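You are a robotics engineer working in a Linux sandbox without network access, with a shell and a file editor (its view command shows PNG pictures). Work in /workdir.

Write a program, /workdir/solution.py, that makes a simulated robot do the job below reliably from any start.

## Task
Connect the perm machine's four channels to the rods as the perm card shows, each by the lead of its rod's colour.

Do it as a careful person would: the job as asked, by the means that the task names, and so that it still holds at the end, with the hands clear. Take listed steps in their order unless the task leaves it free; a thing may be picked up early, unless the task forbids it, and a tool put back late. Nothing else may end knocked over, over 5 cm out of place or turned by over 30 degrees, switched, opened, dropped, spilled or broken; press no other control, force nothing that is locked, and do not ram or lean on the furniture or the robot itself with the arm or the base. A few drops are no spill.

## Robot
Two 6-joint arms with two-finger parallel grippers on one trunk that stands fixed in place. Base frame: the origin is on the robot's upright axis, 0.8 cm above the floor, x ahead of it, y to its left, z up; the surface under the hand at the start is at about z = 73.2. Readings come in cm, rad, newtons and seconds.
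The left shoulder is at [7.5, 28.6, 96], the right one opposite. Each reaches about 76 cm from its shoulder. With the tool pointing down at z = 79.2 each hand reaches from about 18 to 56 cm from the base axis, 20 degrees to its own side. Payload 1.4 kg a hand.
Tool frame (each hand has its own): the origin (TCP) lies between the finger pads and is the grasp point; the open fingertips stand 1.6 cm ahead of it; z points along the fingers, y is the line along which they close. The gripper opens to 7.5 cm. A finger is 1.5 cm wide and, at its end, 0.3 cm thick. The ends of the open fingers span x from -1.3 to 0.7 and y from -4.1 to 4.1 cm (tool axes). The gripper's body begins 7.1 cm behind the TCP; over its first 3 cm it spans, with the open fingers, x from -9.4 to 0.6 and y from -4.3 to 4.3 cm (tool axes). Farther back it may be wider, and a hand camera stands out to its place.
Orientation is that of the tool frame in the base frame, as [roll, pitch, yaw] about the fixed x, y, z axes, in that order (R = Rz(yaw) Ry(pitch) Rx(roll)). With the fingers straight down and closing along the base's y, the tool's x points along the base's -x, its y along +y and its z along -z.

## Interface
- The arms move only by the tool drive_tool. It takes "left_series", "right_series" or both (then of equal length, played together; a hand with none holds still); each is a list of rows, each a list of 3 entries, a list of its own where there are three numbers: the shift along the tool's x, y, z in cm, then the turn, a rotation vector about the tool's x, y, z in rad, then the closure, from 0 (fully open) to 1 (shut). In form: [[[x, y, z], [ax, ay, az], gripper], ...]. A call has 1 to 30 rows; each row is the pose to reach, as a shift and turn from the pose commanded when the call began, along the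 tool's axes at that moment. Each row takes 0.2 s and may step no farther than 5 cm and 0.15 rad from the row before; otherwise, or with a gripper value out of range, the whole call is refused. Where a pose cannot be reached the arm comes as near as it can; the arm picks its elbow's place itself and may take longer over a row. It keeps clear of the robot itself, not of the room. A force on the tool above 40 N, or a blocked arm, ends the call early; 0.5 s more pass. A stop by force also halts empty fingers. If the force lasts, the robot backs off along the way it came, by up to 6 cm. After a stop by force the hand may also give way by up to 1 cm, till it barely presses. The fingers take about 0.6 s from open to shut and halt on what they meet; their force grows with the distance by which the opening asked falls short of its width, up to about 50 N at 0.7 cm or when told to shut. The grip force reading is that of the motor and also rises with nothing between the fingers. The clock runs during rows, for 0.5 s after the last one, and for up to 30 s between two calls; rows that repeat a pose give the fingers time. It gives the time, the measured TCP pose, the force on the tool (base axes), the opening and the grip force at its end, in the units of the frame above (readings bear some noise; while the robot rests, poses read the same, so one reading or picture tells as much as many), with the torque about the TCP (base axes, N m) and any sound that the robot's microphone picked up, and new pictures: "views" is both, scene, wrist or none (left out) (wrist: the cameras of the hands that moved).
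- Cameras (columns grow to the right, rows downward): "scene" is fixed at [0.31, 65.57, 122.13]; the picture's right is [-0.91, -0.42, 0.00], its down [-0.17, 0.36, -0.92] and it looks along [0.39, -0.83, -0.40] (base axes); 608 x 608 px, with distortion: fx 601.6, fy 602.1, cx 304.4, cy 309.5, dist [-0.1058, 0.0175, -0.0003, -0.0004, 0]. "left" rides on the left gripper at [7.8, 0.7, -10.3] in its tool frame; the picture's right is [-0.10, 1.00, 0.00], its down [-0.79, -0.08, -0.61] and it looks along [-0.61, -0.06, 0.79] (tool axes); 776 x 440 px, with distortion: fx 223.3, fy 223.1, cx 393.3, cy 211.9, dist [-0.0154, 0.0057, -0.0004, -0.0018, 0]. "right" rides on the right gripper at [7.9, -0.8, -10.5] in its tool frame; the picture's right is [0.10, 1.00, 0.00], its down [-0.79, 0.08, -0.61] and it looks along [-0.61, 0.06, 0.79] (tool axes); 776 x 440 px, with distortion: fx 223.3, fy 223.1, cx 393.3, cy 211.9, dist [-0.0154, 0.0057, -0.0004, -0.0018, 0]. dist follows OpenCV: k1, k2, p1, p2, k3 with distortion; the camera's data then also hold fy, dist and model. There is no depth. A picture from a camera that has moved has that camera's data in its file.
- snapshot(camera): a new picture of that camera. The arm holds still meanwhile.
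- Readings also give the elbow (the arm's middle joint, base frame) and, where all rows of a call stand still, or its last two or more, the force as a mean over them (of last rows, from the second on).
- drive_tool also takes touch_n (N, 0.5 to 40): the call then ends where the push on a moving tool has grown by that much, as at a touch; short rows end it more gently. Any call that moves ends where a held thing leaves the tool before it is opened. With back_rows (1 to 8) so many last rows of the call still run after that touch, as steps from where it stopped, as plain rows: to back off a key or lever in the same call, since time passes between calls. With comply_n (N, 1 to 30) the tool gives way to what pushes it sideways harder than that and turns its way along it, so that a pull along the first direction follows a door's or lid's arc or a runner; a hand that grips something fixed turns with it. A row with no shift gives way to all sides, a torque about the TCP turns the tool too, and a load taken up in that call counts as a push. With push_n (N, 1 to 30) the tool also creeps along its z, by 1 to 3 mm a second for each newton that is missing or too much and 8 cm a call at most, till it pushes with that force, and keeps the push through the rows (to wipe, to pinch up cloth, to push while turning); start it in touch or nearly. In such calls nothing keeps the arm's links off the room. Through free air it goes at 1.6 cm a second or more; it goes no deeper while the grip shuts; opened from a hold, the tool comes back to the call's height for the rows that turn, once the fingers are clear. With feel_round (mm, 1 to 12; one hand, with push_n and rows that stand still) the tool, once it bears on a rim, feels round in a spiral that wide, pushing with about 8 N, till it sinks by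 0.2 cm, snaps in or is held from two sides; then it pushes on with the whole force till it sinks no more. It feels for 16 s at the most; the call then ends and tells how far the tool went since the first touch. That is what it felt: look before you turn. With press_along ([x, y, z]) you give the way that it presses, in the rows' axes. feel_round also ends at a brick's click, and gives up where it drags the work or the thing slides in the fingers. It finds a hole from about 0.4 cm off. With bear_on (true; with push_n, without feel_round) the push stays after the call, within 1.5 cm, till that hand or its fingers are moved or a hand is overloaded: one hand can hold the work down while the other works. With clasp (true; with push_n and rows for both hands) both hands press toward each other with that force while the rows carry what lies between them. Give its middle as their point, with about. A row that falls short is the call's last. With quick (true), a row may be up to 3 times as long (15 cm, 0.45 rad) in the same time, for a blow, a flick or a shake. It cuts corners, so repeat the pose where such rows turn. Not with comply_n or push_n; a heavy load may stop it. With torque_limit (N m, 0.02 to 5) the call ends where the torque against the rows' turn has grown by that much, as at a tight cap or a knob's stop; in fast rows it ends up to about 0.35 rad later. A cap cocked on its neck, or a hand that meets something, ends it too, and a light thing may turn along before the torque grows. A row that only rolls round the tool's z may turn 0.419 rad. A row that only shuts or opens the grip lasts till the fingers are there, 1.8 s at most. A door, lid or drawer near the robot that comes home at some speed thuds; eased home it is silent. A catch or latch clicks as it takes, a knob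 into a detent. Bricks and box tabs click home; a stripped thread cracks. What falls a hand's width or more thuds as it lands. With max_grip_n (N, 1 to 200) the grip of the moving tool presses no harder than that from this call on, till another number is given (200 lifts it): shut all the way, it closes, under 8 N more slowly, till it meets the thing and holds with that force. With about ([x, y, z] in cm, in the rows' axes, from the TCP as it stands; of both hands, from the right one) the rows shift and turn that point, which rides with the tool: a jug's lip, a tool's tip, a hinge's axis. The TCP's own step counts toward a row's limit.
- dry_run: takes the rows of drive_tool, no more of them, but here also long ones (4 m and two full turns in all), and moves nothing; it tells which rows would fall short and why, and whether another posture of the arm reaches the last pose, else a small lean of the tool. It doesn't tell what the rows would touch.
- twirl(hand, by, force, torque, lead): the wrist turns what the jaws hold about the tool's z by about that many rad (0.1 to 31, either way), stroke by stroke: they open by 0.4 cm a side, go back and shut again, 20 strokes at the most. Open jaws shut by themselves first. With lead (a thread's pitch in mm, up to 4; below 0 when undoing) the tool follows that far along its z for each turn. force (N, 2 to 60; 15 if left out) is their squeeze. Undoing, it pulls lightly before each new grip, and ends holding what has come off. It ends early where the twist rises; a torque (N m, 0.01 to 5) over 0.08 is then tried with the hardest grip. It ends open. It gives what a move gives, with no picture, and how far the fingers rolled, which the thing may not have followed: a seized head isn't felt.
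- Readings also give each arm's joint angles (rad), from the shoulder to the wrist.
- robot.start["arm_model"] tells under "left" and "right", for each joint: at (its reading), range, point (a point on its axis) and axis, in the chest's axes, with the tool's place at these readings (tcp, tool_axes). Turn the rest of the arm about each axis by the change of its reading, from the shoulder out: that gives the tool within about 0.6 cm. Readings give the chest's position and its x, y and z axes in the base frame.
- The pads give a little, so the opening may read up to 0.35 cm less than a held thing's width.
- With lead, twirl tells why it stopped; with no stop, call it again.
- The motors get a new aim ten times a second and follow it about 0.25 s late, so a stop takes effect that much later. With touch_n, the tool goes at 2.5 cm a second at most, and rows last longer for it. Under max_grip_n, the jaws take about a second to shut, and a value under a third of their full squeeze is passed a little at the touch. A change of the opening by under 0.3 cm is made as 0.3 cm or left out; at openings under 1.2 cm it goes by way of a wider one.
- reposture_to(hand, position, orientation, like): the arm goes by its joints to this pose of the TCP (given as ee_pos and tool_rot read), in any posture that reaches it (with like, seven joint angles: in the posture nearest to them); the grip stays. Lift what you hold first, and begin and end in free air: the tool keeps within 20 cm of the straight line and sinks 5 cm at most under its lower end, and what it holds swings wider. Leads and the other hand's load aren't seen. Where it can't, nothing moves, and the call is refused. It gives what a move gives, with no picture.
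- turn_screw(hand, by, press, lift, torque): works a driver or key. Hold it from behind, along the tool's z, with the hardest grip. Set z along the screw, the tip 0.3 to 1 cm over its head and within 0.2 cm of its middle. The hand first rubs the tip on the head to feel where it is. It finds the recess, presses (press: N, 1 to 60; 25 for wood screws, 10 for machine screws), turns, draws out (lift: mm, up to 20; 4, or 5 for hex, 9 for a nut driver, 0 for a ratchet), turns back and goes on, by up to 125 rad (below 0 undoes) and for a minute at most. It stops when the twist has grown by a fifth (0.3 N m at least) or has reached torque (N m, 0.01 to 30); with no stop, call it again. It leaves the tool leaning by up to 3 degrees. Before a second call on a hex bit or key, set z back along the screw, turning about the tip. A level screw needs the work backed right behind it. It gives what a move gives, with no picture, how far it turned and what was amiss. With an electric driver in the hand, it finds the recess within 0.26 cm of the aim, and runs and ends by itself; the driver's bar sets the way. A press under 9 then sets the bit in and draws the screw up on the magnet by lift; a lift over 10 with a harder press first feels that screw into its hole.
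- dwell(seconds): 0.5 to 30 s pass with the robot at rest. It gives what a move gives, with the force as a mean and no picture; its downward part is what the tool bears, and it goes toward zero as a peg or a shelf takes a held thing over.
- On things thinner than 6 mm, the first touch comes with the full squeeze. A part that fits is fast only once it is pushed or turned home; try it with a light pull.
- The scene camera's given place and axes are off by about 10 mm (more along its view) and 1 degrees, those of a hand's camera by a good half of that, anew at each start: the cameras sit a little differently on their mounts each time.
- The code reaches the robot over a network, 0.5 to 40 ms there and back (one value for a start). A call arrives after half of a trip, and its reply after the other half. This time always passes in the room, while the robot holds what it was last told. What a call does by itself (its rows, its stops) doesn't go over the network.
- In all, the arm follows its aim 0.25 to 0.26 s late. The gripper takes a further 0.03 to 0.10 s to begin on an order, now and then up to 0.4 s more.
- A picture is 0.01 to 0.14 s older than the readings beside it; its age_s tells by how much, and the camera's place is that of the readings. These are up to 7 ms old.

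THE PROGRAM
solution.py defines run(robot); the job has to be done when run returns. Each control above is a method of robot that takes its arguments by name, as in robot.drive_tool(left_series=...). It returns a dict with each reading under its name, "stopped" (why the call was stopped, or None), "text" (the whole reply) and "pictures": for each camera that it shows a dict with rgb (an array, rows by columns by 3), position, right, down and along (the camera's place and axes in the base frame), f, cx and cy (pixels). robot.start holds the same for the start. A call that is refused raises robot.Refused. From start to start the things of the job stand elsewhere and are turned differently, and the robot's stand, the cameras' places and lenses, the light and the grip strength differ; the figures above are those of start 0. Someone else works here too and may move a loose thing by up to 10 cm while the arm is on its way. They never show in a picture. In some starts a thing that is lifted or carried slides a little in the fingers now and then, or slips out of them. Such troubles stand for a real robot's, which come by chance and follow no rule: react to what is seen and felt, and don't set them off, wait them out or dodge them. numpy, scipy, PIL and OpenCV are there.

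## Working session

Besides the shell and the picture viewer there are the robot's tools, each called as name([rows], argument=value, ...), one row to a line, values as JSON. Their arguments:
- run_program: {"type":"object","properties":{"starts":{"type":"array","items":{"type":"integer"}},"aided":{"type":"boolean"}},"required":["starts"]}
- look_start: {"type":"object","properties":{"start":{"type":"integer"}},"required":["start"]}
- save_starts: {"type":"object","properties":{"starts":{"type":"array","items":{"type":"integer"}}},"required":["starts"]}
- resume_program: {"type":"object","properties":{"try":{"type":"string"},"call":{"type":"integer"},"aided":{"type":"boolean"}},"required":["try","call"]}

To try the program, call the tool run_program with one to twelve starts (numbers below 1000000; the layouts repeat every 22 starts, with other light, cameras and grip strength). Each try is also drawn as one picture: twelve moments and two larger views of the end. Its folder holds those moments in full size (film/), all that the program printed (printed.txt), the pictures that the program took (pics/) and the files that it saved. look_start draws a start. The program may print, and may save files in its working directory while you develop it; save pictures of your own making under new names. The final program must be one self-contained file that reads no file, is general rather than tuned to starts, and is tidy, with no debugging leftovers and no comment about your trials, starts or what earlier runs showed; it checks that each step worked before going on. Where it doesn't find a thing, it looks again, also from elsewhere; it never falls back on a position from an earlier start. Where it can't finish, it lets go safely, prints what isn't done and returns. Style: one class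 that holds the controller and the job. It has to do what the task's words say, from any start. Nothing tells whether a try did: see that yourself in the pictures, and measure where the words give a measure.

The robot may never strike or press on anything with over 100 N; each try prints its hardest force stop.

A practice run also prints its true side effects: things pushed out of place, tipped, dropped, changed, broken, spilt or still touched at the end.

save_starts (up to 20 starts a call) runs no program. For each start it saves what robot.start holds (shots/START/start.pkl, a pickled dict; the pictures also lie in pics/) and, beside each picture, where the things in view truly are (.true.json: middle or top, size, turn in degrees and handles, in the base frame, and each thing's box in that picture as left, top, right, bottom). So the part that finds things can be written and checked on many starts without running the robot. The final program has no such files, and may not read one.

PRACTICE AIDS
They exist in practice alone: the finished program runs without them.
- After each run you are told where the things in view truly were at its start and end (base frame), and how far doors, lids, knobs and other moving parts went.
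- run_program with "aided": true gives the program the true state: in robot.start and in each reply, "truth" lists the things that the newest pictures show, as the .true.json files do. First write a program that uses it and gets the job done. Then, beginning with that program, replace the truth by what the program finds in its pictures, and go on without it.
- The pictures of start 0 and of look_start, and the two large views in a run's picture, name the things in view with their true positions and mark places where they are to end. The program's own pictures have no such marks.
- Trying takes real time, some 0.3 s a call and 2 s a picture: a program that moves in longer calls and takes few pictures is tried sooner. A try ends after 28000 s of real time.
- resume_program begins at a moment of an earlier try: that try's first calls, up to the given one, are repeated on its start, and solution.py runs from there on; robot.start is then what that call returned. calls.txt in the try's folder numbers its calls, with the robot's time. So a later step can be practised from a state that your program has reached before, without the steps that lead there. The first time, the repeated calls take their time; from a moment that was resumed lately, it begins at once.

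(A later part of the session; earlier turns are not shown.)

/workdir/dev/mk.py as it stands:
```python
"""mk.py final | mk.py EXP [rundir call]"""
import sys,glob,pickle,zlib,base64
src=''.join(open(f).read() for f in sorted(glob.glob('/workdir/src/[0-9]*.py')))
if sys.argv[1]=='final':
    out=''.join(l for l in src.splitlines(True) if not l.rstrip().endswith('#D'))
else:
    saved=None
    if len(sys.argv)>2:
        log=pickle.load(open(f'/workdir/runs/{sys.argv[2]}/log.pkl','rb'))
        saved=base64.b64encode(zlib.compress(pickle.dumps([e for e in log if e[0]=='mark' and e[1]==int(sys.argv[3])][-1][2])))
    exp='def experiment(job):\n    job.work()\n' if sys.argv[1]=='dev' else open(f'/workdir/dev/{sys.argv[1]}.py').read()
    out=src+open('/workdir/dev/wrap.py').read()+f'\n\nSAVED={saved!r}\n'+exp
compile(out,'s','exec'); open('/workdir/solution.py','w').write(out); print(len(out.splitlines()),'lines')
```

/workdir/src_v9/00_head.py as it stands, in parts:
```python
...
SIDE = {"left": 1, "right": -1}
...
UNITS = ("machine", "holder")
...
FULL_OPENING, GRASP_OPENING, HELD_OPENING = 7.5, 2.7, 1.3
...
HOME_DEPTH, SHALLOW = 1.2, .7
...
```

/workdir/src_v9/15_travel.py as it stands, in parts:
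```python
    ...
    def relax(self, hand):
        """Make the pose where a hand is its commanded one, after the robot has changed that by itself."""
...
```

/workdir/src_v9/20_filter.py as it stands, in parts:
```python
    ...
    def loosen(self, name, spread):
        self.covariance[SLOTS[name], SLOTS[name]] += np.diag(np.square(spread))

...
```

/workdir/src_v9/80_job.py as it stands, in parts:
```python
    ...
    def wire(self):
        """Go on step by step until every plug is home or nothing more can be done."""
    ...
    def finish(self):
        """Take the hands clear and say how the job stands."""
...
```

```bash
cd /workdir; cat src/60_plan.py src/80_job.py; cat dev/wrap.py
```

```text
    # ------------------------------------------------------------------ planning

    def sockets(self, colour):
        return [("machine", self.card.index(colour)), ("holder", self.rods.index(colour))]

    def colour_of(self, socket):
        return (self.card if socket[0] == "machine" else self.rods)[socket[1]]

    def open_sockets(self, colour):
        return [socket for socket in self.sockets(colour) if socket not in self.seated]

    def socket_pose(self, socket, depth):
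        """The pose of a plug whose pin is this deep in a socket."""
        return compose(self.pose(socket[0]), self.seat(socket[1], PIN - depth))

    def push_torques(self, hand, motors, socket):
        """The joint torques for each newton of push along a socket."""
        return self.jacobian(hand, motors, (2, 0, -3.6))[:3].T @ self.pose(socket[0])[1][:, 0] / 100

    def serving_cost(self, hand, socket):
        """How awkward it is for a hand to push a plug into a socket that may yield; infinite if it can't."""
        motors = self.reach(hand, compose(self.socket_pose(socket, HOME_DEPTH + 3), grip(*DIRECT)), margin=.12)
        before = compose(self.socket_pose(socket, -2), grip(*DIRECT))
        if motors is None or motors[2] < .55 or self.reach(hand, before, motors) is None:
            return np.inf
        pushing = motors + 22 * self.push_torques(hand, motors, socket) / STIFFNESS
        low, high = self.arms[hand].limits
        if (pushing < low + .1).any() or (pushing > high - .1).any():
            return np.inf
        return motors[0] ** 2 + 3 * max(0, .9 - motors[2])

    def grasp_cost(self, hand, pose, hold, plug, care=1):
        """How risky it is to take a plug in this pose with this hold; infinite if the hand can't."""
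        target, margin = compose(pose, hold), .04 + .05 * care
        points = place(target, self.hand_points(gape(hold)))
        gap = self.clearance(points)
        if gap < .05 + .3 * care or place(target, HOUSING)[:, 2].min() < self.state[TABLE] + .3:
            return np.inf
        if care and self.clearance(np.linspace(pose[0], place(target, self.arms[hand].camera[0]) + 6 * UP, 12)) < -.3:
            return np.inf
        motors = self.reach(hand, target, margin=margin)
        if motors is None or motors[2] < .4 * care or self.reach(hand, shifted(target, 6 * UP), motors, margin) is None:
            return np.inf
        box = -PLUG_HALF - [BOOT, 0, 0], PLUG_HALF + [PIN, 0, 0]
        others = [box_distance(place(invert(other.pose), points), *box).min()
                  for other in self.loose if other is not plug]
        return .5 / gap + 2 * np.clip(.5 - min(others, default=1), 0, 1)

    def tried(self, plug, hand, way):
        """The cost of doing again what has been done with a plug in about this place."""
        return sum(.15 + 1.2 * ((old.hand, old.way) == (hand, way)) for old, where in self.attempts
                   if old.plug.colour == plug.colour and norm(where - plug.pose[0]) < 4)

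    def drawn_out(self, step):
        """How far the plug of a pinned lead has to go for all the lead to lie before the units."""
        before, outward = (15, 8) if step.plug is step.pin.plug else (20, 27)
        origin, axes = step.plug.pose
        y = origin[1] + outward * (1 if step.socket[0] == "machine" else -1)
        return np.array([max(31, self.bench()[0] - before), y, origin[2]]), axes

    def staging(self, step, near):
        """The handiest clear spot near a pose from which a step's plug can go to its socket, or None."""
        plug, middle = step.plug, self.bench()
        spots = lattice(np.arange(max(30, middle[0] - 20), middle[0] + 4, 2.), middle[1] + np.arange(-38, 39, 2.),
                        np.radians(np.arange(-100, 101, 20)))
        ahead = np.c_[np.cos(spots[:, 2]), np.sin(spots[:, 2])]
        aside = ahead[:, ::-1] * [-1, 1]
        room = np.min([self.room((spots[:, :2] + x * ahead + y * aside)[None])[0]
                       for x, y in ((-2, 0), (0, -1), (0, 1), (2, 0))], 0)
        moves = spots[:, :2] - near[0][:2]
        turning = abs((spots[:, 2] - heading(near) + np.pi) % (2 * np.pi) - np.pi)
        along = moves @ near[1][:2, 0]
        costs = .7 * turning + .04 * norm(moves) + .05 * np.maximum(-along, 0) + np.maximum(1.5 - room, 0)
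        if len(self.open_sockets(plug.colour)) == 2 and any(unit != step.socket[0] for unit, _ in self.seated):
            costs += .15 * np.maximum(along - 2, 0)  # the other plug would be drawn under seated ones
        costs += .2 * np.maximum(8 - self.before_units(spots * [1, 1, 0] + self.state[TABLE] * UP), 0)
        margin = self.on_table(spots)
        costs += np.where(margin > 0, .1 * np.maximum(4 - margin, 0), np.inf)
        for socket in self.seated:
            arch = place(self.socket_pose(socket, HOME_DEPTH), lattice((-3, -6, -9), [0], [0]))[:, :2]
            costs += .5 * np.maximum(6 - norm((spots[:, :2] - 2 * ahead)[:, None] - arch).min(1), 0)
            if self.colour_of(socket) == plug.colour:
                costs[norm(spots[:, :2] - 5 * ahead - arch[1]) > CORD - 10] = np.inf
        for old, _ in self.attempts:
            if old.spot and old.socket == step.socket and old is not step:
                costs += .4 * (abs(spots[:, 2] - heading(old.spot)) < .1)  # it has sprung back from there
        servers = [hand for hand in SIDE if self.serving_cost(hand, step.socket) < np.inf]
        for i in np.argsort(costs)[:900]:
            origin = np.array([*spots[i, :2], self.state[TABLE] + PLUG_HALF[2]])
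            poses = [(origin, axes_of(spots[i, 2] + spring)) for spring in (.4, -.4, 0)]
            if costs[i] < np.inf and any(
                    abs(spots[i, 2] - self.bearing(hand, origin)) < 1.75
                    and all(self.grasp_cost(hand, pose, grip(*DIRECT), plug) < .4 for pose in poses)
                    for hand in servers) and self.grasp_cost(step.hand, poses[2], grip(*step.way[:2]), plug, 1.3) < .6:
                return poses[2]
        return None

    def bearing(self, hand, point):
        outward = point - self.arms[hand].points[0]
        return np.arctan2(outward[1], outward[0])

    def ends(self, colour):
        """A lead's loose plugs, each with its socket: the left plug goes to the machine."""
        sockets = self.open_sockets(colour)
        plugs = sorted((plug for plug in self.loose if plug.colour == colour), key=lambda plug: -plug.quality)
        plugs = sorted(plugs[:len(sockets)], key=lambda plug: -plug.pose[0][1])
        if len(plugs) == 1 and len(sockets) == 2 and plugs[0].pose[0][1] < self.bench()[1]:
            sockets = sockets[1:]
        return list(zip(plugs, sockets))

    def covering_cost(self, plug, socket):
        """How much a cord that arches out of this socket would be in the way to the other loose plugs."""
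        mouth = place(self.pose(socket[0]), SOCKETS[socket[1]])
        inward = -1 if socket[0] == "machine" else 1
        span = 20
        if len(self.open_sockets(plug.colour)) == 1:
            span = 3 + np.ptp([place(self.pose(unit), SOCKETS[index])[1] for unit, index in self.sockets(plug.colour)])
        cost = 0
        for other, (behind, weights) in itertools.product(self.loose, ((0, (8, 4, 4, 2)), (11, (3.5, 1.2, 1.2, 0)))):
            before, inside = (place(other.pose, [-behind, 0, 0]) - mouth)[:2] * [-1, inward]
            if other is not plug and inside < span:
                cost += np.clip(1 + inside / 5, 0, 1) * np.interp(before, (4, 8, 12, 24 - .7 * behind), weights)
        return cost

    def burdened(self, plug):
        """Whether another lead lies across a plug so that its own plug would be carried along."""
        return any(other.colour in plug.beneath and norm(other.pose[0] - plug.pose[0]) < NEAR_END
                   for other in self.loose)

    def snagged(self, plug):
        """Whether another lead was caught with a plug, and nothing has been moved since."""
        return any(same_plug(plug, old) for old in self.snags)

    def neighbours(self, plug):
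        """The colours of the other leads that end near a plug."""
        ends = [(other.colour, other.pose) for other in self.loose]
        ends += [(self.colour_of(socket), self.socket_pose(socket, HOME_DEPTH)) for socket in self.seated]
        return {colour for colour, pose in ends if norm(pose[0] - plug.pose[0]) < NEAR_END} - {plug.colour}

    def pinning(self, colour):
        """The unit that stands on a loose lead, the plug beside it, and how far in the cord lies; or None."""
        ends = self.ends(colour)
        for plug, (unit, _) in ends:
            cord = place(invert(self.pose(unit)), np.linspace(ends[0][0].pose[0], ends[-1][0].pose[0], 90))
            depth = cord[abs(cord[:, 1]) < UNIT_WIDTH / 2, 0].max(initial=-1)
            if depth > 0 and self.before_units(plug.pose[0]) < 0:
                return SimpleNamespace(unit=unit, plug=plug, depth=depth)
        return None

    def tipping_pose(self, hand, unit):
        """Where a hand takes the holder by its outer rod's cap, or leans on the top of the machine's front."""
        pose = level(self.pose(unit))
        if unit == "holder":
            return compose(pose, shifted(grip(35), SOCKETS[-1] + [1, 0, 0]))
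        skew = np.clip(np.degrees(self.bearing(hand, pose[0]) - heading(pose)), -35, 35)
        return compose(pose, shifted(grip(70, skew=skew), [.3, 0, UNIT_HEIGHT[unit] - 2.1]))

    def options(self, plug, socket):
        """The best ways to go on with a plug: into its socket, or first to a spot where that can be done.

        A cord on which a unit stands is freed before all else; a plug close under the sockets is moved early.
        """
        covering = self.covering_cost(plug, socket) + 5 * self.burdened(plug)
        pin = self.pinning(plug.colour)
        under = min(norm(place(self.pose(unit), SOCKETS)[:, :2] - plug.pose[0][:2]).min() for unit in UNITS)
        detour = -4 if pin and pin.plug is plug else np.interp(under, (6, 8), (.5, 2 + covering))
        detours = dict.fromkeys(SIDE, detour)
        helped = [hand for hand in SIDE if pin and pin.depth > 1.5 and self.reach(
            OTHER[hand], shifted(self.tipping_pose(OTHER[hand], pin.unit), [2, 0, 2])) is not None]
        detours.update({hand: -16 if pin.plug is plug else -10 for hand in helped})
        ways = [(covering + self.serving_cost(hand, socket), hand, DIRECT) for hand in SIDE]
        for hand, *way in itertools.product(SIDE, (0, 20, 35), (False, True), (0, 20, -20), (0, 30, -30)):
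            awkward = np.abs(way) @ [.005, 0, .05, .05] + .3 * self.bearing(hand, plug.pose[0]) ** 2
            ways.append((detours[hand] + awkward, hand, tuple(way)))
        delay = 10 * self.snagged(plug)
        steps = [new_step(cost + delay + self.tried(plug, hand, way) + .3 * (hand not in self.at_work),
                          hand, plug, socket, way, pin=hand in helped and pin) for cost, hand, way in ways]
        feasible = []
        for step in sorted(steps, key=lambda step: (step.way != DIRECT, step.cost)):
            step.cost += self.grasp_cost(step.hand, plug.pose, grip(*step.way), plug)
            feasible += [step] * bool(step.cost < np.inf)
            if len(feasible) == 8:
                break
        return feasible

    def strains(self, start, goal):
        """Whether fingers that sweep over the table from start to goal could pull a connected lead taut."""
        for colour in COLOURS:
            boots = np.array([self.socket_pose(socket, -2)[0] for socket in self.sockets(colour)])
            if not self.open_sockets(colour) and norm(boots - start).sum() < CORD < norm(boots - goal).sum():
                return True
        return False

    def hauls(self, cord, length):
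        """Paths for a piece of cord that draw the plug which lies this far ahead to its place, best first."""
        shift = -np.clip(length + 3, 9, 16) * cord[1][:, 0]
        shift[0] = max(30, min(cord[0][0] + shift[0], self.bench()[0] - 14)) - cord[0][0]
        return [[shifted(cord, part * shift + height * UP) for height in (2, .5)] for part in (1, .8, .6)]

    def hoists(self, cord, pivot, unit):
        """Paths for a piece of cord, round its lead's other end, that lift a hanging plug and lay it by a unit."""
        radius, side = .95 * norm(cord[0] - pivot), 1 if unit == "machine" else -1
        along, paths = axes_of(side * np.pi / 2), []
        for ahead, before in ((.05, 9), (-.2, 9), (-.2, 12)):
            high = pivot + radius * np.array([ahead, .35 * side, .91]), axes_of(0, -.45) @ along
            back = np.clip(pivot[0] - self.bench()[0] + before, 0, .9 * radius)
            x, y = pivot[:2] + [-back, side * np.sqrt((.95 * radius) ** 2 - back ** 2)]
            paths.append([high, (np.array([x, y, self.state[TABLE] + 2]), along)])
        return paths

    def tows(self, socket, end, shots, cost):
        """The best way, if any, to bring a plug into the open by its cord; `end` is where it was seen, or None."""
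        self.colour = self.colour_of(socket)
        others = [plug.pose for plug, _ in self.ends(self.colour)]
        others += [self.socket_pose(other, 0) for other in self.sockets(self.colour) if other != socket]
        start = others[0][0]
        pieces = [piece for height in (.3, 1, 1.7) for piece in self.cord_pieces(shots, self.state[TABLE] + height)
                  if norm(piece[0] - start) < CORD + 3]
        if pieces and end is None:
            end = self.hidden_end(pieces, start)
        steps, hanging = [], end is None
        if hanging:
            end = min((piece[0] for piece in pieces), key=lambda point: point[0], default=None)
        for piece in pieces:
            pose = facing(piece, piece[0] - start if hanging else end - piece[0])
            cord, length = SimpleNamespace(colour=self.colour, pose=pose), norm(end - piece[0])
            if length < 3.5 and not hanging:
                continue
            paths = self.hoists(pose, start, socket[0]) if hanging else self.hauls(pose, length)
            risk = cost + .1 * abs(length - 7 * (not hanging)) + 3 * self.crowding(shots, pose)
            paths = [path for path in paths if not self.strains(pose[0], path[-1][0])]
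            for (rank, path), hand, *way in itertools.product(enumerate(paths), SIDE, (20, 0, 40), (False, True)):
                steps.append(new_step(risk + .2 * rank + self.tried(cord, hand, way), hand, cord, socket, way, path))
        for step in sorted(steps, key=lambda step: step.cost)[:400]:
            if all(self.grasp_cost(step.hand, pose, grip(*step.way), None) < .6
                   for pose in [step.plug.pose] + step.tow):
                return [step]
        return []

    def choose(self, shots):
        """The best next step; None if there is none, or if it takes more shots to tell."""
        steps = []
        for colour in self.card:
            found = {socket: plug for plug, socket in self.ends(colour)}
            for socket in self.open_sockets(colour):
                if socket in found:
                    options = self.options(found[socket], socket)
                    if not options or self.snagged(found[socket]):
                        if len(shots) < 3:
                            return None
                        towed = sum(old.socket == socket for old, _ in self.attempts if old.tow)
                        options += self.tows(socket, found[socket].pose[0], shots, 5.5 + 2 * towed if options else 2)
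                    steps += options
                elif colour in self.glimpses:
                    steps += self.tows(socket, self.glimpses[colour][1], shots, 12)
                else:
                    steps += self.tows(socket, None, shots, -3)
        for number, step in enumerate(sorted(steps, key=lambda step: step.cost)):
            if step.way == DIRECT or step.tow:
                return step
            step.spot = number < 25 and self.staging(step, self.drawn_out(step) if step.pin else step.plug.pose)
            if step.spot:
                return step
        return None

    def doubtful(self):
        """The sockets whose plugs may not be home: they stand out, never snapped, or may have popped out."""
        pops = self.sounds.count("pop")
        wanting = len(self.seated) > self.sounds.count("snap") - pops
        return [socket for socket, depth in self.seated.items()
                if depth < SHALLOW or wanting and (pops or socket not in self.snapped)]

    def choose_push(self):
        """A step that pushes the likeliest of those plugs once more, or None."""
        steps = []
        for socket, hand in itertools.product(self.doubtful(), SIDE):
            depth = self.seated[socket]
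            plug = SimpleNamespace(colour=self.colour_of(socket), pose=level(self.socket_pose(socket, depth)))
            cost = 5 * depth + self.serving_cost(hand, socket) + self.tried(plug, hand, DIRECT)
            tries = 1 if socket in self.snapped and depth >= SHALLOW else 3
            if cost < np.inf and self.pushed.count(socket) < tries:
                steps.append(new_step(cost, hand, plug, socket))
        return min(steps, key=lambda step: step.cost, default=None)

    # ------------------------------------------------------------------ the job

    def perform(self, step):
        """Take a step's plug and lay it on its spot, plug it in, or push it home where it sticks."""
        hand, socket = step.hand, step.socket
        self.note("STEP", (step.plug.colour, hand, step.way), socket, step.cost, step.plug.pose[0], step.spot and (step.spot[0], round(np.degrees(heading(step.spot)))))  #D
        self.attempts.append((step, step.plug.pose[0]))
        if step.tow:
            self.note("NOTE tow")  #D
            return self.tow(step)
        if socket in self.seated:
            self.note("NOTE push again", self.seated[socket])  #D
            del self.seated[socket]
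            self.pushed.append(socket)
            self.pick(hand, step.plug, grip(*DIRECT))
            if not self.push_home(hand, socket):
                raise Trouble("the plug has left its socket")
        else:
            firm = self.pick(hand, step.plug, grip(*step.way))
            self.lift(hand, step.plug)
            if step.spot and step.pin:
                self.free_lead(step)
            if step.spot:
                return self.put_down(hand, step.spot)
            if not firm:
                raise Trouble("the plug has to be taken again in a clear place")
            self.plug_in(hand, socket)
        self.let_go(hand, 1.5)
        self.seated[socket] = HOME_DEPTH

    def recover(self, step):
        """After a step has failed, leave its plug in the socket or on the table and lift the hand clear."""
        hand = step.hand
        if self.holding == hand and self.opening(hand) > HELD_OPENING - .4:
            tip = self.pin_place(hand, step.socket)
            if .3 < tip[0] < 3 and norm(tip[1:]) < 1:
                self.seated[step.socket] = tip[0]
            else:
                below = level(compose(self.hand_pose(hand), self.pose("held")))
                below[0][2] = self.state[TABLE] + PLUG_HALF[2]
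                for spot in filter(None, (self.staging(step, below), below)):
                    with suppress(Trouble):
                        return self.put_down(hand, spot)
        self.let_go(hand)

    def next_step(self, troubled):
        """Look round, the more closely after trouble, and choose what to do; None if there is nothing."""
        if troubled or len(self.seated) == 8 or self.choose_push():
            self.inspect()
        step = self.choose_push()
        for views in (4, 8) if troubled else (1, 3, 8):
            if step is None and len(self.seated) < 8:
                step = self.choose(self.scan(views))
        return step

    def wire(self):
        """Go on step by step until every plug is home or nothing more can be done."""
        troubled = False
        while len(self.attempts) < MOST_STEPS:
            self.mark("step")  #D
            step = self.next_step(troubled)
            if step is None and (troubled or len(self.seated) == 8):
                return
            troubled = step is None
            try:
                if step:
                    self.perform(step)
                    self.snags = []
            except Trouble as trouble:
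                self.note("TROUBLE", trouble)  #D
                print(f"The {step.plug.colour} lead: {trouble}.")
                self.recover(step)
                troubled = True

    def report(self):
        if not self.card:
            print("Not done: no lead is connected.")
            return
        wanting = [socket for colour in self.card for socket in self.open_sockets(colour)]
        for socket in wanting:
            print(f"Not done: the {self.colour_of(socket)} lead isn't plugged into the {socket[0]}.")
        if self.doubtful():
            print("Not sure: a plug may not be quite home.")
        elif not wanting:
            print("Done: the four channels are connected to the rods as the card shows.")
        print("seated", len(self.seated), "steps", len(self.attempts), self.sounds.replace("snap", "s"), np.array(list(self.seated.values())))  #D

    def work(self):
        try:
            self.survey()
            self.wire()
        except (Trouble, self.robot.Refused) as trouble:
            print(f"Stopped: {trouble}.")
        self.finish()

    def finish(self):
        """Take the hands clear and say how the job stands."""
        if self.holding:
            self.let_go(self.holding)
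        for hand in sorted(self.at_work):
            with suppress(Trouble):
                self.park(hand)
        self.report()


def run(robot):
    PermJob(robot).work()


import pickle, copy, time, traceback
np.set_printoptions(precision=2, suppress=True, linewidth=200)


class Tap:
    def __init__(s, robot):
        s.r = robot; s.start = robot.start; s.Refused = robot.Refused; s.n = 0

    def __getattr__(s, name):
        def call(**kw):
            s.n += 1
            return getattr(s.r, name)(**kw)
        return call


class Dev(PermJob):
    seen_close = None

    def __init__(s, robot, saved=None):
        s.log = []; s.text = []; s.npic = 0
        if saved:
            s.__dict__.update(saved); s.robot = Tap(robot); s.robot.n = saved['calls']
        else:
            super().__init__(Tap(robot))
        s.mark('start')

    def frozen(s):
        d = {k: v for k, v in s.__dict__.items() if k not in ('robot', 'log', 'text', 'npic')}
        d['reading'] = {k: v for k, v in s.reading.items() if k != 'pictures'}
        d['calls'] = s.robot.n
        return copy.deepcopy(d)

    def note(s, *a):
        s.text.append(f"[c{s.robot.n} p{s.npic - 1} {s.reading['time_s']:.0f}s] " + ' '.join(f'{x:.2f}' if isinstance(x, (float, np.floating)) else str(x) for x in a))

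    def mark(s, tag):
        s.note('MARK', tag); s.log.append(('mark', s.robot.n, s.frozen()))

    def look(s, hand):
        shot = super().look(hand); s.npic += 1
        d = s.frozen(); d.pop('cords', None)
        s.log.append(('shot', s.robot.n, {k: v for k, v in shot.__dict__.items() if k not in ('rgb', 'smooth', 'masks')}, d))
        return shot

    def take(s, reply):
        super().take(reply)
        if reply.get('stopped') or 'out of reach' in reply['text']:
            s.note('STOP', reply.get('stopped'), [k for k in reply if 'reach' in k])
        extra = {k: v for k, v in reply.items() if 'sound' in k or 'hear' in k}
        if extra: s.note('SOUND', extra)
        s.log.append(('move', s.robot.n, {k: v for k, v in reply.items() if k not in ('pictures',)},
                      {h: (a.command.copy(), a.sag.copy(), a.friction.copy()) for h, a in s.arms.items()}))

    def save(s):
        pickle.dump(s.log, open('log.pkl', 'wb')); open('notes.txt', 'w').write('\n'.join(s.text) + '\n')


def run(robot):
    job = Dev(robot, SAVED and pickle.loads(__import__('zlib').decompress(__import__('base64').b64decode(SAVED))))
    try:
        experiment(job)
    except Exception:
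        job.note(traceback.format_exc()); print(traceback.format_exc()[-600:])
    finally:
        job.save()
```

```bash
cd /workdir; sed -n 222,246p runs/047_start484/calls.txt | cut -c1-200; cat runs/047_start484/printed.txt; cd dev; python steps.py 050 | head -50; grep -n "MARK step" ../runs/050_start484/notes.txt
```

```text
222 404.5 s drive_tool
223 404.5 s snapshot
224 406.6 s drive_tool
225 408.5 s drive_tool
226 409.7 s drive_tool
227 411.4 s drive_tool
228 413.0 s drive_tool
229 417.6 s drive_tool
230 417.6 s snapshot
231 421.1 s drive_tool
232 421.1 s snapshot
233 428.1 s drive_tool
234 428.1 s snapshot
235 430.4 s drive_tool
236 430.4 s snapshot
237 432.7 s drive_tool
238 433.4 s drive_tool
239 434.7 s drive_tool
240 435.6 s drive_tool
241 437.4 s drive_tool
242 439.5 s drive_tool
243 439.5 s snapshot
244 446.2 s drive_tool
245 447.8 s drive_tool
246 447.8 s snapshot
Stopped: the holder can't be found again.
Not done: the blue lead isn't plugged into the machine.
Not done: the yellow lead isn't plugged into the holder.
Not done: the red lead isn't plugged into the machine.
Not sure: a plug may not be quite home.
050_start484: yRh3~0f0, 0 gRh0~0f0, 0 bRh2~0b0, 0 bRh2✓ yRh3✓ rRm3✓ rRh1✓ gRm1~35f0, 0 yRm2✓ gRm1✓ gRh0✓ bRm0(h c374p119)✓
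2:[c26 p11 61s] MARK step
11:[c46 p16 98s] MARK step
20:[c65 p21 134s] MARK step
29:[c84 p26 174s] MARK step
74:[c125 p40 247s] MARK step
108:[c161 p51 311s] MARK step
145:[c197 p63 376s] MARK step
178:[c231 p74 436s] MARK step
188:[c250 p78 472s] MARK step
217:[c282 p88 528s] MARK step
250:[c316 p99 588s] MARK step
283:[c351 p110 650s] MARK step
334:[c397 p127 726s] MARK step
```

```bash
cd /workdir; cat src/50_survey.py src/40_leads.py
```

```text
    def cord_pieces(self, shots, z):
        """Poses along the cord of the current colour, where it runs fairly straight at about this height."""
        points, votes = TABLE_GRID + z * UP, 0
        for shot in shots:
            thickness = self.thickness(shot, points)
            votes += np.where(thickness < 0, 0, np.where(ndimage.maximum_filter(thickness, 3) > 0, 1, -1))
        cord, pieces = points[votes > len(shots) / 5], []
        for point in cord[::len(cord) // 200 + 3]:
            near = cord[norm(cord - point) < 2]
            if len(near) > 20 and all(norm(near.mean(0) - old[0]) > .6 for old in pieces):
                spread, ways = np.linalg.eigh(np.cov(near[:, :2].T))
                if spread[1] > 4 * spread[0]:
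                    pieces.append((near.mean(0), axes_of(np.arctan2(ways[1, 1], ways[0, 1]))))
        return pieces

    def hidden_end(self, pieces, start):
        """Where an unseen plug may be, going by its cord from the other end; None if that leaves the table."""
        points = np.array([origin for origin, _ in pieces])
        tail = points[norm(points - start).argmax()]
        behind = points[abs(norm(points - tail) - 4) < 2]
        way = (tail - (behind.mean(0) if len(behind) else start)) * [1, 1, 0]
        return tail + 7 * way / norm(way) if self.on_table(tail[None])[0] > 2.5 else None

    def crowding(self, shots, pose):
        """The share of the shots that agree on another lead where the fingers would come down on a piece of cord."""
        sweep = place(pose, lattice(np.arange(-2, 2.1, .4), np.arange(-2, 2.1, .4), np.arange(-.8, 4, .4)))
        pixels = [self.project(shot, self.camera(shot), sweep) for shot in shots]
        return max(np.mean([sample(shot.masks[colour], at) for shot, at in zip(shots, pixels)], 0).max()
                   for colour in COLOURS if colour != self.colour)

    # ------------------------------------------------------------------ looking round

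    def observe(self, hand):
        """Take a picture and bring the units' poses up to date with it."""
        shot = self.look(hand)
        shot.units = [unit for unit in UNITS if self.track_unit(shot, unit)]
        return shot

    def refind_unit(self, shot, unit):
        """Make sure of a unit that may have been moved."""
        if unit in shot.units or self.search_unit(shot, unit):
            return True
        saved, stood = (self.state.copy(), self.covariance.copy()), self.pose(unit)[0]
        self.loosen(unit, [2, 2, .05, .1, .01, .01])
        if self.track_unit(shot, unit) and (unit == "holder" or abs(self.pose(unit)[0] - stood)[1] < 1.5):
            return True  # the machine's sockets look alike, so a longer shift could be one socket off
        self.state, self.covariance = saved
        return False

    def view(self, hand, frame, x, y, z, yaw, tilt):
        """Observe from a place given in a frame, with angles in degrees; None if the hand can't get there."""
        pose = compose(frame, (np.array([x, y, z]), axes_of(*np.radians([yaw, -tilt]))))
        return self.observe(hand) if self.travel(hand, pose) else None

    def survey(self):
        """Find the units, read the card, and learn each arm's errors from several views."""
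        table = self.state[TABLE] * UP, np.eye(3)
        for hand, own in zip(SIDE, UNITS):
            side, calibrated = SIDE[hand], False
            for x, y, z, tilt in ((31, 14, 17, 28), (31, 2, 17, 35), (31, 28, 17, 35), (30, 8, 22, 40)):
                shot = self.view(hand, table, x, side * y, z, 0, tilt)
                if shot:
                    calibrated = calibrated or self.calibrate_mount(shot)
                    seen = [unit for unit in UNITS if unit in shot.units or self.search_unit(shot, unit)]
                    if calibrated and own in seen:
                        break
            else:
                raise Trouble(f"the {hand} camera didn't find the {own}")
            self.arms[hand].closure = 1 - GRASP_OPENING / FULL_OPENING
            for x, y, z, yaw, tilt in ((-11, 0, 15, 0, 40), (-12, 9, 12, -25, 30), (-6, 0, 8, 0, 45),
                                       (-13, -9, 14, 30, 38), (-12, -12, 10, 60, 40), (-15, -4, 14, 0, 12)):
                shot = self.view(hand, self.pose(own), x, side * y, z, side * yaw, tilt)
                if shot:
                    for unit in set(UNITS) - self.known:
                        self.search_unit(shot, unit)
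                    self.card = self.card or self.read_card(shot)
        for y, yaw in ((-10, -15), (8, 25), (-14, 0), (14, 15)):
            shot = not self.card and self.view("right", self.pose("holder"), -8, y, 16, yaw, 50)
            if shot:
                self.card = self.read_card(shot)
        if not self.card:
            raise Trouble("the card couldn't be read")

    def bench(self):
        """The point on the table between the two units' fronts."""
        return (self.pose("machine")[0] + self.pose("holder")[0]) / 2

    def scan_views(self):
        """Shots of the table, one after another: before the units, beside them, then of what was only glimpsed."""
        first = min(self.at_work, default="left")
        other = OTHER[first]
        frame = self.bench() * [.5, 1, 1] + [9, 0, 0], np.eye(3)
        for hand, x, y, z, yaw, tilt in (
                (first, 0, 8, 15, 0, 8), (first, 0, -6, 13, -25, 22), (first, 11, 4, 15, -15, 12),
                (first, 0, 26, 14, 15, 10), (first, 17, 33, 16, -20, 30), (other, 0, 20, 14, 0, 8),
                (other, 17, 33, 16, -20, 30), (other, 6, 2, 14, -30, 15)):
            yield self.view(hand, frame, x, y * SIDE[hand], z, yaw * SIDE[hand], tilt)
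        for _, point in [self.glimpses[colour] for colour in self.lacking() if colour in self.glimpses][:2]:
            hand = "left" if point[1] > 0 else "right"
            for yaw, tilt in ((0, 30), (.6, 20), (-.6, 20)):
                yield self.view(hand, (point, axes_of(self.bearing(hand, point) + yaw)), -6, 0, 14, 0, tilt)

    def lacking(self):
        """The leads with a loose plug that hasn't been found."""
        return [colour for colour in self.card if len(self.ends(colour)) < len(self.open_sockets(colour))]

    def scan(self, least):
        """Look over the table from at least so many places, and on until the units and loose plugs are found."""
        wanted = [colour for colour in COLOURS if self.open_sockets(colour)]
        shots, sightings, missing, covered = [], [], UNITS, np.zeros(TABLE_GRID.shape[:2], bool)
        for number, shot in enumerate(self.scan_views(), 1):
            if shot:
                shots.append(shot)
                missing = [unit for unit in missing if not self.refind_unit(shot, unit)]
                sightings += self.spot_plugs(shot, wanted)
                pixels = self.project(shot, self.camera(shot), TABLE_GRID + (self.state[TABLE] + .3) * UP)
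                covered |= sample(sum(shot.masks.values()) * self.clear_view(shot, units=True), pixels) > .4
            if number >= least:
                self.gather(sightings, shots)
                if not self.lacking() and not missing:
                    break
        self.table_points += [plug.pose[0] for plug in self.loose if plug.quality > .01]
        self.cords = cv2.distanceTransform(np.uint8(~covered), cv2.DIST_L2, 5) * CELL
        self.note("scan", len(shots), " ".join(f"{p.colour[0]}({p.pose[0][0]:.1f},{p.pose[0][1]:.1f},{np.degrees(heading(p.pose)):.0f})" for p in self.loose), shot and shot.units)  #D
        return shots

    def gather(self, sightings, shots):
        """List the loose plugs, each by its best sighting."""
        self.loose, self.glimpses = [], {}
        for sighting in sorted(sightings, key=lambda plug: -plug.quality):
            plug = SimpleNamespace(**vars(sighting))
            if len(shots) > 2:
                self.cross_check(plug, shots)
            plug.beneath = self.overlying(plug.shot, plug)
            del plug.shot
            if self.seen_close and same_plug(plug, self.seen_close):
                plug.pose = self.seen_close.pose
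            if plug.quality and not any(same_plug(plug, old) for old in self.loose):
                self.loose.append(plug)

    def room(self, points):
        """How far points on the table lie from the nearest lead."""
        return sample(self.cords, (points[..., :2] - TABLE_GRID[0, 0, :2]) / CELL)

    def on_table(self, points):
        """How far points lie within the part of the table's top where things have been seen to rest."""
        borne = np.vstack(self.table_points + [place(self.pose(unit), self.unit_box(unit)) for unit in UNITS])
        edges = ConvexHull(np.vstack([borne[:, :2] + beside for beside in ((0, 0), (3, 15), (3, -15))])).equations
        return -(points[:, :2] @ edges[:, :2].T + edges[:, 2]).max(1)

    def before_units(self, points):
        """How far points lie before the front of the nearer unit."""
        machine, holder = (place(invert(self.pose(unit)), points) for unit in UNITS)
        return -np.where(norm(machine) < norm(holder), machine[..., 0], holder[..., 0])

    def plug_depth(self, shot, socket):
        """How deep the pin of the right plug is in a socket; None if a shot doesn't show it there."""
        self.colour = self.colour_of(socket)
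        seat, spread = self.socket_pose(socket, HOME_DEPTH), [.4, .1, .05, .03, .03, .2]
        self.assume_pose("plug", seat, spread)
        shift = self.best_shift(shot, "plug", lattice(np.arange(-1.1, .45, .1), [0], [0]), 2)[0]
        self.assume_pose("plug", shifted(seat, seat[1] @ shift), spread)
        result = self.fit(shot, "plug", radii=(3, 2, 2))
        filled = self.filled(shot, self.camera(shot, "plug"))
        self.note("depth", socket, result.count, result.match, filled, shift[0], place(invert(seat), self.pose("plug", getattr(result, "state", None))[0]))  #D
        if result.match < .45 or filled < .4:
            return None
        return HOME_DEPTH + place(invert(seat), self.pose("plug", result.state)[0])[0]

    def inspect(self):
        """See where the units stand, which sockets hold their plugs, and how deep."""
        for own, unit in zip(SIDE, UNITS):
            sockets, depths, looks = [(unit, index) for index in range(4)], {}, 0
            first = min(self.at_work, default=own)
            for hand, *view in ((first, -2, 0, 15, -15 * SIDE[first] * (first != own), 30), (own, -2, 3, 15, 0, 30),
                                (own, -4, -6, 15, 25, 25), (own, -5, 6, 15, -25, 25), (own, -15, -4, 14, 0, 25)):
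                shot = self.view(hand, level(self.pose(unit)), *view)
                if shot and self.refind_unit(shot, unit):
                    looks += 1
                    unsure = [socket for socket in sockets if depths.get(socket, 0) < SHALLOW]
                    found = {socket: self.plug_depth(shot, socket) for socket in unsure}
                    depths.update({socket: depth for socket, depth in found.items() if depth is not None})
                    if all(depths.get(socket, 0) >= SHALLOW for socket in sockets if socket in self.seated):
                        break
            if not looks:
                raise Trouble(f"the {unit} can't be found again")
            for socket in sockets * (looks > 1):
                self.seated.pop(socket, None)
            self.seated.update(depths)

    def pursue(self, shot, unit, guesses):
        """Find a unit that a hand pushes; the first guess is where it stood, the second where it would be taken."""
        results = []
        for pose in guesses:
            self.assume_pose(unit, pose, PUSHED_SPREAD)
            results.append(self.fit(shot, unit, radii=WIDE_SEARCH))
            if results[-1].match > .85:
                break
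        self.note("pursue", np.array([r.match for r in results]))  #D
        if self.accept(max(results, key=lambda result: result.match), .55):
            return True
        self.assume_pose(unit, guesses[1], PUSHED_SPREAD)
        return self.track_unit(shot, unit)

    def read_card(self, shot):
        """The colours of the dots in the card's four lines, from the top, if they all show."""
        if "holder" not in self.known:
            return None
        y, z = np.meshgrid(np.arange(32, -32, -.2), np.arange(30, -4, -.2))
        pixels = self.project(shot, self.camera(shot, "holder"), np.stack([22 + .45 * z, y, z], -1))
        clear = sample(self.clear_view(shot, units=True), pixels)
        marks = []
        for colour in COLOURS:
            inked = np.uint8(sample(shot.masks[colour], pixels) * clear > .4)
            _, _, sizes, middles = cv2.connectedComponentsWithStats(cv2.erode(inked, np.ones((5, 5), np.uint8)))
            marks.append(middles[1:][np.argsort(-sizes[1:, 4])[:4]])
        for choice in itertools.product(*marks):
            order = np.argsort([middle[1] for middle in choice])
            steps = np.diff(np.array(choice)[order], axis=0)
            across, down = steps.mean(0)
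            if 12 < down < 32 and abs(across) < .6 * down and norm(steps - steps.mean(0)).max() < .25 * down:
                return [COLOURS[i] for i in order]
        return None

    # ------------------------------------------------------------------ leads

    def thickness(self, shot, points):
        """How deep, in cm, points lie in a patch of the current colour; below 0 where they don't show."""
        camera = self.camera(shot)
        pixels = self.project(shot, camera, points)
        depth = (points - camera[0]) @ camera[1][:, 2]
        bridge = cv2.getStructuringElement(cv2.MORPH_ELLIPSE, (9, 9))
        mask = cv2.morphologyEx(np.uint8(shot.masks[self.colour]), cv2.MORPH_CLOSE, bridge)
        inside = np.maximum(sample(cv2.distanceTransform(mask, cv2.DIST_L2, 5), pixels) - .4, 0)
        steep = (camera[0] - points)[..., 2] > .25 * norm(camera[0] - points)
        shown = (sample(self.clear_view(shot, units=True), pixels) > .5) & steep & (depth > 0)
        return np.where(shown, inside * depth / shot.focal[0], -1)

    def spot_plugs(self, shot, colours):
        """The patches in a shot that may be plugs; those that aren't plainly lying ones have no quality."""
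        points = TABLE_GRID + (self.state[TABLE] + PLUG_HALF[2]) * UP
        plugs = []
        for self.colour in colours:
            thickness = self.thickness(shot, points)
            labels, count = ndimage.label(thickness > .42)
            for label in range(1, min(count, 15) + 1):
                blob = labels == label
                if .5 < thickness[blob].max() < 1.9:
                    pose, quality = self.measure_plug(shot, np.average(points[blob], 0, thickness[blob] - .4))
                    plugs.append(SimpleNamespace(colour=self.colour, pose=pose, quality=quality, shot=shot))
        return plugs

    def fit_plug(self, shot, pose, turns, radius, attitudes=ATTITUDES):
        """Fit a plug near a pose, starting from the best of these turns about the upright.

        A twisted or raised cord may keep the plug from lying flat.
        """
        raised = pose[0][2] > self.state[TABLE] + PLUG_HALF[2] + .5
        spread, near, results = RAISED_SPREAD if raised else LYING_SPREAD, np.arange(-radius, radius + .01, .2), []
        for pitch, roll in attitudes:
            origin, guesses = pose[0].copy(), []
            posed = (pose if raised else level(pose))[1] @ axes_of(0, pitch, roll)
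            if not raised:
                origin[2] = self.state[TABLE] - (PLUG_BODY @ posed[2]).min()
            for axes in (axes_of(yaw) @ posed for yaw in turns):
                self.assume_pose("plug", (origin, axes), spread)
                shift, score = self.best_shift(shot, "plug", lattice(near, near, [0]) @ axes, 2)
                guesses.append((score, (origin + axes @ shift, axes)))
            self.assume_pose("plug", max(guesses, key=lambda guess: guess[0])[1], spread)
            results.append(self.fit(shot, "plug", radii=(3, 3, 2, 2)))
            results[-1].match -= .06 * (pitch != 0) + .06 * (roll != 0)
            if results[-1].match > .82:
                break
        return max(results, key=lambda result: result.match)

    def measure_plug(self, shot, middle):
        """The pose of a lying plug whose body shows about here, and how well it shows."""
        nothing = (middle, np.eye(3)), 0.
        if self.fit_plug(shot, nothing[0], np.arange(12) * np.pi / 12, .8, ATTITUDES[:1]).match < .4:
            return nothing
        middle, axes = self.pose("plug")
        ends = [self.cord_end(shot, (middle, axes @ axes_of(half))) for half in (0, np.pi)]
        result = self.fit_plug(shot, (middle, axes), np.pi * np.argmax(ends) + np.array([-.2, 0, .2]), .4)
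        if result.match < .72 or result.surprise > 25 or max(ends) < .6:
            return nothing
        camera = self.camera(shot, "plug", result.state)
        axis = self.project(shot, camera, lattice(np.linspace(-3, 3, 9), [0], [0]))
        filled = self.filled(shot, camera)
        if sample(self.clear_view(shot), axis).min() < .5 or filled < .35:
            return nothing
        quality = result.match * filled * min(1, .3 + abs(ends[0] - ends[1])) / norm(camera[0])
        return level(self.pose("plug", result.state)), quality

    def filled(self, shot, camera, colour=None):
        """How much of a plug's body shows a colour, by default its own, for a camera in the plug's frame."""
        body = lattice(np.linspace(-1, 1, 6), (-.4, 0, .4), (-.4, 0, .4))
        return sample(shot.masks[colour or self.colour], self.project(shot, camera, body)).mean()

    def cord_end(self, shot, pose):
        """How much the back of a plug in this pose looks like a dark boot with a cord."""
        camera = compose(invert(pose), self.camera(shot))
        boot = self.project(shot, camera, lattice((-1.9, -2.1, -2.3), (-.15, 0, .15), [.1]))
        body = self.project(shot, camera, lattice((-.8, 0, .8), [0], [0]))
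        dark = 1 - sample(shot.rgb, boot).max(1).mean() / (sample(shot.rgb, body).max(1).mean() + 1)
        cord = self.project(shot, camera, lattice((-2.8, -3.2, -3.6), np.linspace(-.4, .4, 7), [-.1]))
        return np.clip(dark, -.2, .6) * 2 + sample(shot.masks[self.colour], cord).reshape(3, -1).max(1).mean()

    def overlying(self, shot, plug):
        """The colours of the leads that hide part of a plug or of the first stretch of its cord."""
        along, across = np.arange(-5.2, PLUG_HALF[0], .15), np.arange(-10, 11) / 10
        strip = place(plug.pose, lattice(along, across, [0])).reshape(len(along), -1, 3)
        shown = {colour: sample(mask, self.project(shot, self.camera(shot), strip))
                 for colour, mask in shot.masks.items()}
        hidden = (shown.pop(plug.colour).sum(1) < 2.5) | (along > -PLUG_HALF[0])
        return {colour for colour, rows in shown.items() if rows[hidden][:, across == 0].sum() > 1.5}

    def cross_check(self, plug, shots):
        """Follow the line of sight to a plug in the other shots: it may be none, or hang over a cord."""
        self.colour = plug.colour
        sight = self.camera(plug.shot)[0] - plug.pose[0]
        line = plug.pose[0] + np.arange(0, 6, .15)[:, None] * sight / sight[2]
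        thickness = np.array([self.thickness(shot, line) for shot in shots])
        votes = np.where(thickness < 0, 0, np.minimum(thickness, .8) - .25).sum(0)
        best = votes.argmax()
        witnesses = [shot for shot, row in zip(shots, thickness) if row[best] > .3]
        if plug.quality and votes[0] > max(0, votes[best] - .12 * len(witnesses)):
            return
        plug.quality = 0.
        known = any(old.colour == plug.colour and norm(old.pose[0] - line[best]) < 2 for old in self.loose)
        if known or self.clearance(line[[best]]) < .3:
            return
        if votes[best] > self.glimpses.get(plug.colour, [0])[0]:
            self.glimpses[plug.colour] = votes[best], line[best]
        if len(witnesses) > 1 and votes[best] > .5:
            witnesses.sort(key=lambda shot: norm(self.camera(shot)[0] - line[best]))
            plug.pose, plug.quality = self.measure_raised_plug(witnesses[:4], line[best])
            self.note("NOTE raised", plug.colour, plug.pose[0], np.degrees(Rotation.from_matrix(plug.pose[1]).as_euler("ZYX")), plug.quality * 100, len(witnesses))  #D

    def measure_raised_plug(self, shots, middle):
        """The pose of a plug in any attitude whose body several shots show here, and how well it shows."""
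        def score(axes):
            self.assume_pose("plug", (middle, axes), RAISED_SPREAD)
            return sum(self.best_shift(shot, "plug", lattice(*[(-.3, 0, .3)] * 3), 2)[1]
                       + .2 * self.cord_end(shot, (middle, axes)) for shot in shots)

        attitudes = lattice(np.arange(16) * np.pi / 8, (-.4, 0, .4, .8, 1.2))
        self.assume_pose("plug", (middle, max((axes_of(*angles) for angles in attitudes), key=score)), RAISED_SPREAD)
        saved, matches = (self.state.copy(), self.covariance.copy()), []
        for shot in shots * 2:
            self.loosen("plug", [.1, .1, .1, .03, .03, .03])
            result = self.fit(shot, "plug", radii=(4, 3, 2))
            matches.append(result.match * self.accept(result, .45))
        pose, match = unrolled(self.pose("plug")), np.sort(matches[len(shots):])[-2]
        self.state, self.covariance = saved
        return pose, match / 100 * (match > .6)
```

```bash
cd /workdir/dev; cat > e_pinch.py <<'E'
def experiment(job):
    job.snags = []; job.attempts = []
    job.reading = job.robot.start
    job.seated = {s: HOME_DEPTH for s in [("machine", 1), ("machine", 2), ("holder", 0), ("holder", 1)]}
    job.snapped = set(job.seated); job.sounds = "snap" * 4
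    job.at_work = set(SIDE)
    for hand in SIDE:
        job.arms[hand].closure = 1 - GRASP_OPENING / FULL_OPENING
        job.relax(hand)
    for unit in UNITS:
        job.loosen(unit, [1.5, 1.5, .05, .1, .01, .01])
    job.wire()
    job.finish()
E
python mk.py e_pinch 050_start484 231
```

```text
2040 lines
```

resume_program(try="047_start484", call=232)

```text
start 484: the program ran to its end; ended at 788 s after 203 calls; force stops 0; side effects: none; picture: runs/051_start484/film.png
truly, at the start (base frame, cm): red lead middle [31.9, -18.0, 74.9]; red plug middle [28.3, 5.0, 75.3], turned -171.0 degrees; red plug middle [35.2, -41.0, 75.3], turned -171.0 degrees; blue lead middle [33.8, -3.5, 74.9]; blue plug middle [30.8, 19.6, 75.3], turned -173.0 degrees; blue plug middle [36.6, -26.6, 75.3], turned -173.0 degrees; yellow lead middle [45.5, -21.0, 74.9]; yellow plug middle [38.6, 1.2, 75.3], turned -163.0 degrees; yellow plug middle [52.3, -43.3, 75.3], turned -163.0 degrees; green lead middle [40.8, -8.8, 74.9]; green plug middle [37.8, 14.3, 75.3], turned -173.0 degrees; green plug middle [43.4, -32.0, 75.3], turned -173.0 degrees; perm rod holder middle [54.0, -22.1, 78.0], turned -85.0 degrees; perm machine middle [52.7, 3.3, 80.4], turned -81.0 degrees
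truly, at the end (base frame, cm): red lead middle [36.6, -10.4, 76.6]; red plug middle [47.5, -4.0, 78.8], turned 94.0 degrees; red plug middle [48.6, -20.1, 78.8], turned -86.0 degrees; blue lead middle [40.2, -8.2, 76.7]; blue plug middle [46.4, 10.3, 78.8], turned 95.0 degrees; blue plug middle [49.0, -24.9, 78.8], turned -87.0 degrees; yellow lead middle [39.7, -14.8, 76.3]; yellow plug middle [47.1, 0.8, 78.8], turned 94.0 degrees; yellow plug middle [49.2, -29.7, 78.8], turned -86.0 degrees; green lead middle [37.3, -5.3, 76.4]; green plug middle [46.8, 5.5, 78.8], turned 94.0 degrees; green plug middle [48.3, -15.4, 78.8], turned -85.0 degrees
The blue lead: the plug has to be taken again in a clear place.
Done: the four channels are connected to the rods as the card shows.
seated 8 steps 5 ssssssss [1.31 1.32 1.3  1.26 1.27 1.15 1.32 1.35]
```

```bash
cd /workdir; grep -E "STEP|NOTE|TROUBLE|width|finger place|held" runs/051_start484/notes.txt | grep -v "held" | cut -c1-200 | head -50
```

```text
[c231 p-1 421s] NOTE relax [-0.01 -0.02  0.02  0.   -0.01 -0.02]
[c232 p-1 422s] NOTE relax [-0.5  -0.02  0.35 -0.72  0.02 -0.16]
[c237 p0 435s] STEP ('blue', 'right', (45, False, 0, 0)) ('holder', 2) 0.41 [ 36.83 -26.19  74.91] None
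[c241 p1 450s] finger place 0.16 0
[c248 p3 458s] NOTE pinched 0.33 1.48
[c256 p4 469s] width 1.32 49.60
[c258 p5 471s] TROUBLE the plug has to be taken again in a clear place
[c275 p11 510s] STEP ('blue', 'right', (45, False, 0, 0)) ('holder', 2) 0.20 [ 41.86 -28.31  74.88] None
[c277 p12 516s] finger place 0.00 0
[c284 p13 526s] width 1.30 50.30
[c315 p25 580s] STEP ('yellow', 'right', (45, False, 0, 0)) ('holder', 3) 0.08 [ 41.81 -40.34  74.89] None
[c317 p26 586s] finger place 0.00 0
[c328 p27 602s] width 1.30 49.80
[c357 p38 651s] STEP ('red', 'right', (45, False, 0, 0)) ('machine', 3) 0.53 [28.25  9.75 74.96] None
[c359 p39 656s] finger place 0.00 0
[c366 p40 666s] width 1.30 50.50
[c393 p50 712s] STEP ('blue', 'right', (45, False, 0, 0)) ('machine', 0) 0.79 [31.15 11.17 74.93] None
[c395 p51 719s] finger place 0.00 0
[c402 p52 728s] width 1.30 50.00
```

View /workdir/runs/051_start484/film.png

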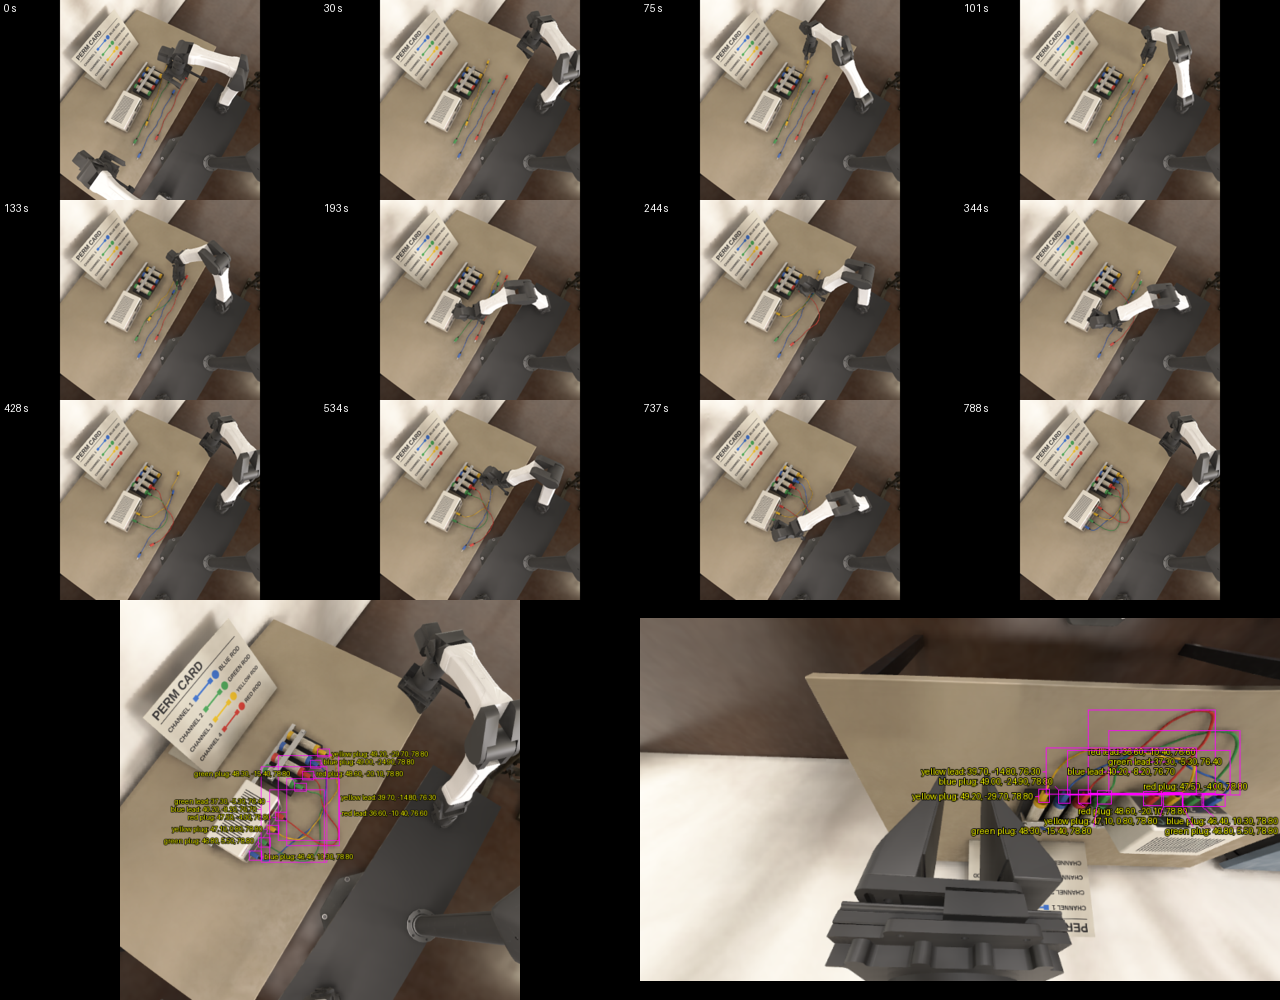

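```bash
cd /workdir/dev; sed -e 's/("holder", 1)\]/("holder", 1), ("holder", 2)]/; s/"snap" \* 4/"snap" * 5/' e_pinch.py > e_pinch2.py; python mk.py e_pinch2 050_start484 231; sed -n 288,298p ../runs/047_start484/calls.txt
```

```text
2040 lines
288 524.8 s snapshot
289 530.0 s drive_tool
290 530.0 s snapshot
291 536.7 s drive_tool
292 536.7 s snapshot
293 542.0 s drive_tool
294 542.0 s snapshot
295 544.3 s drive_tool
296 544.4 s snapshot
297 546.9 s drive_tool
298 548.2 s drive_tool
```

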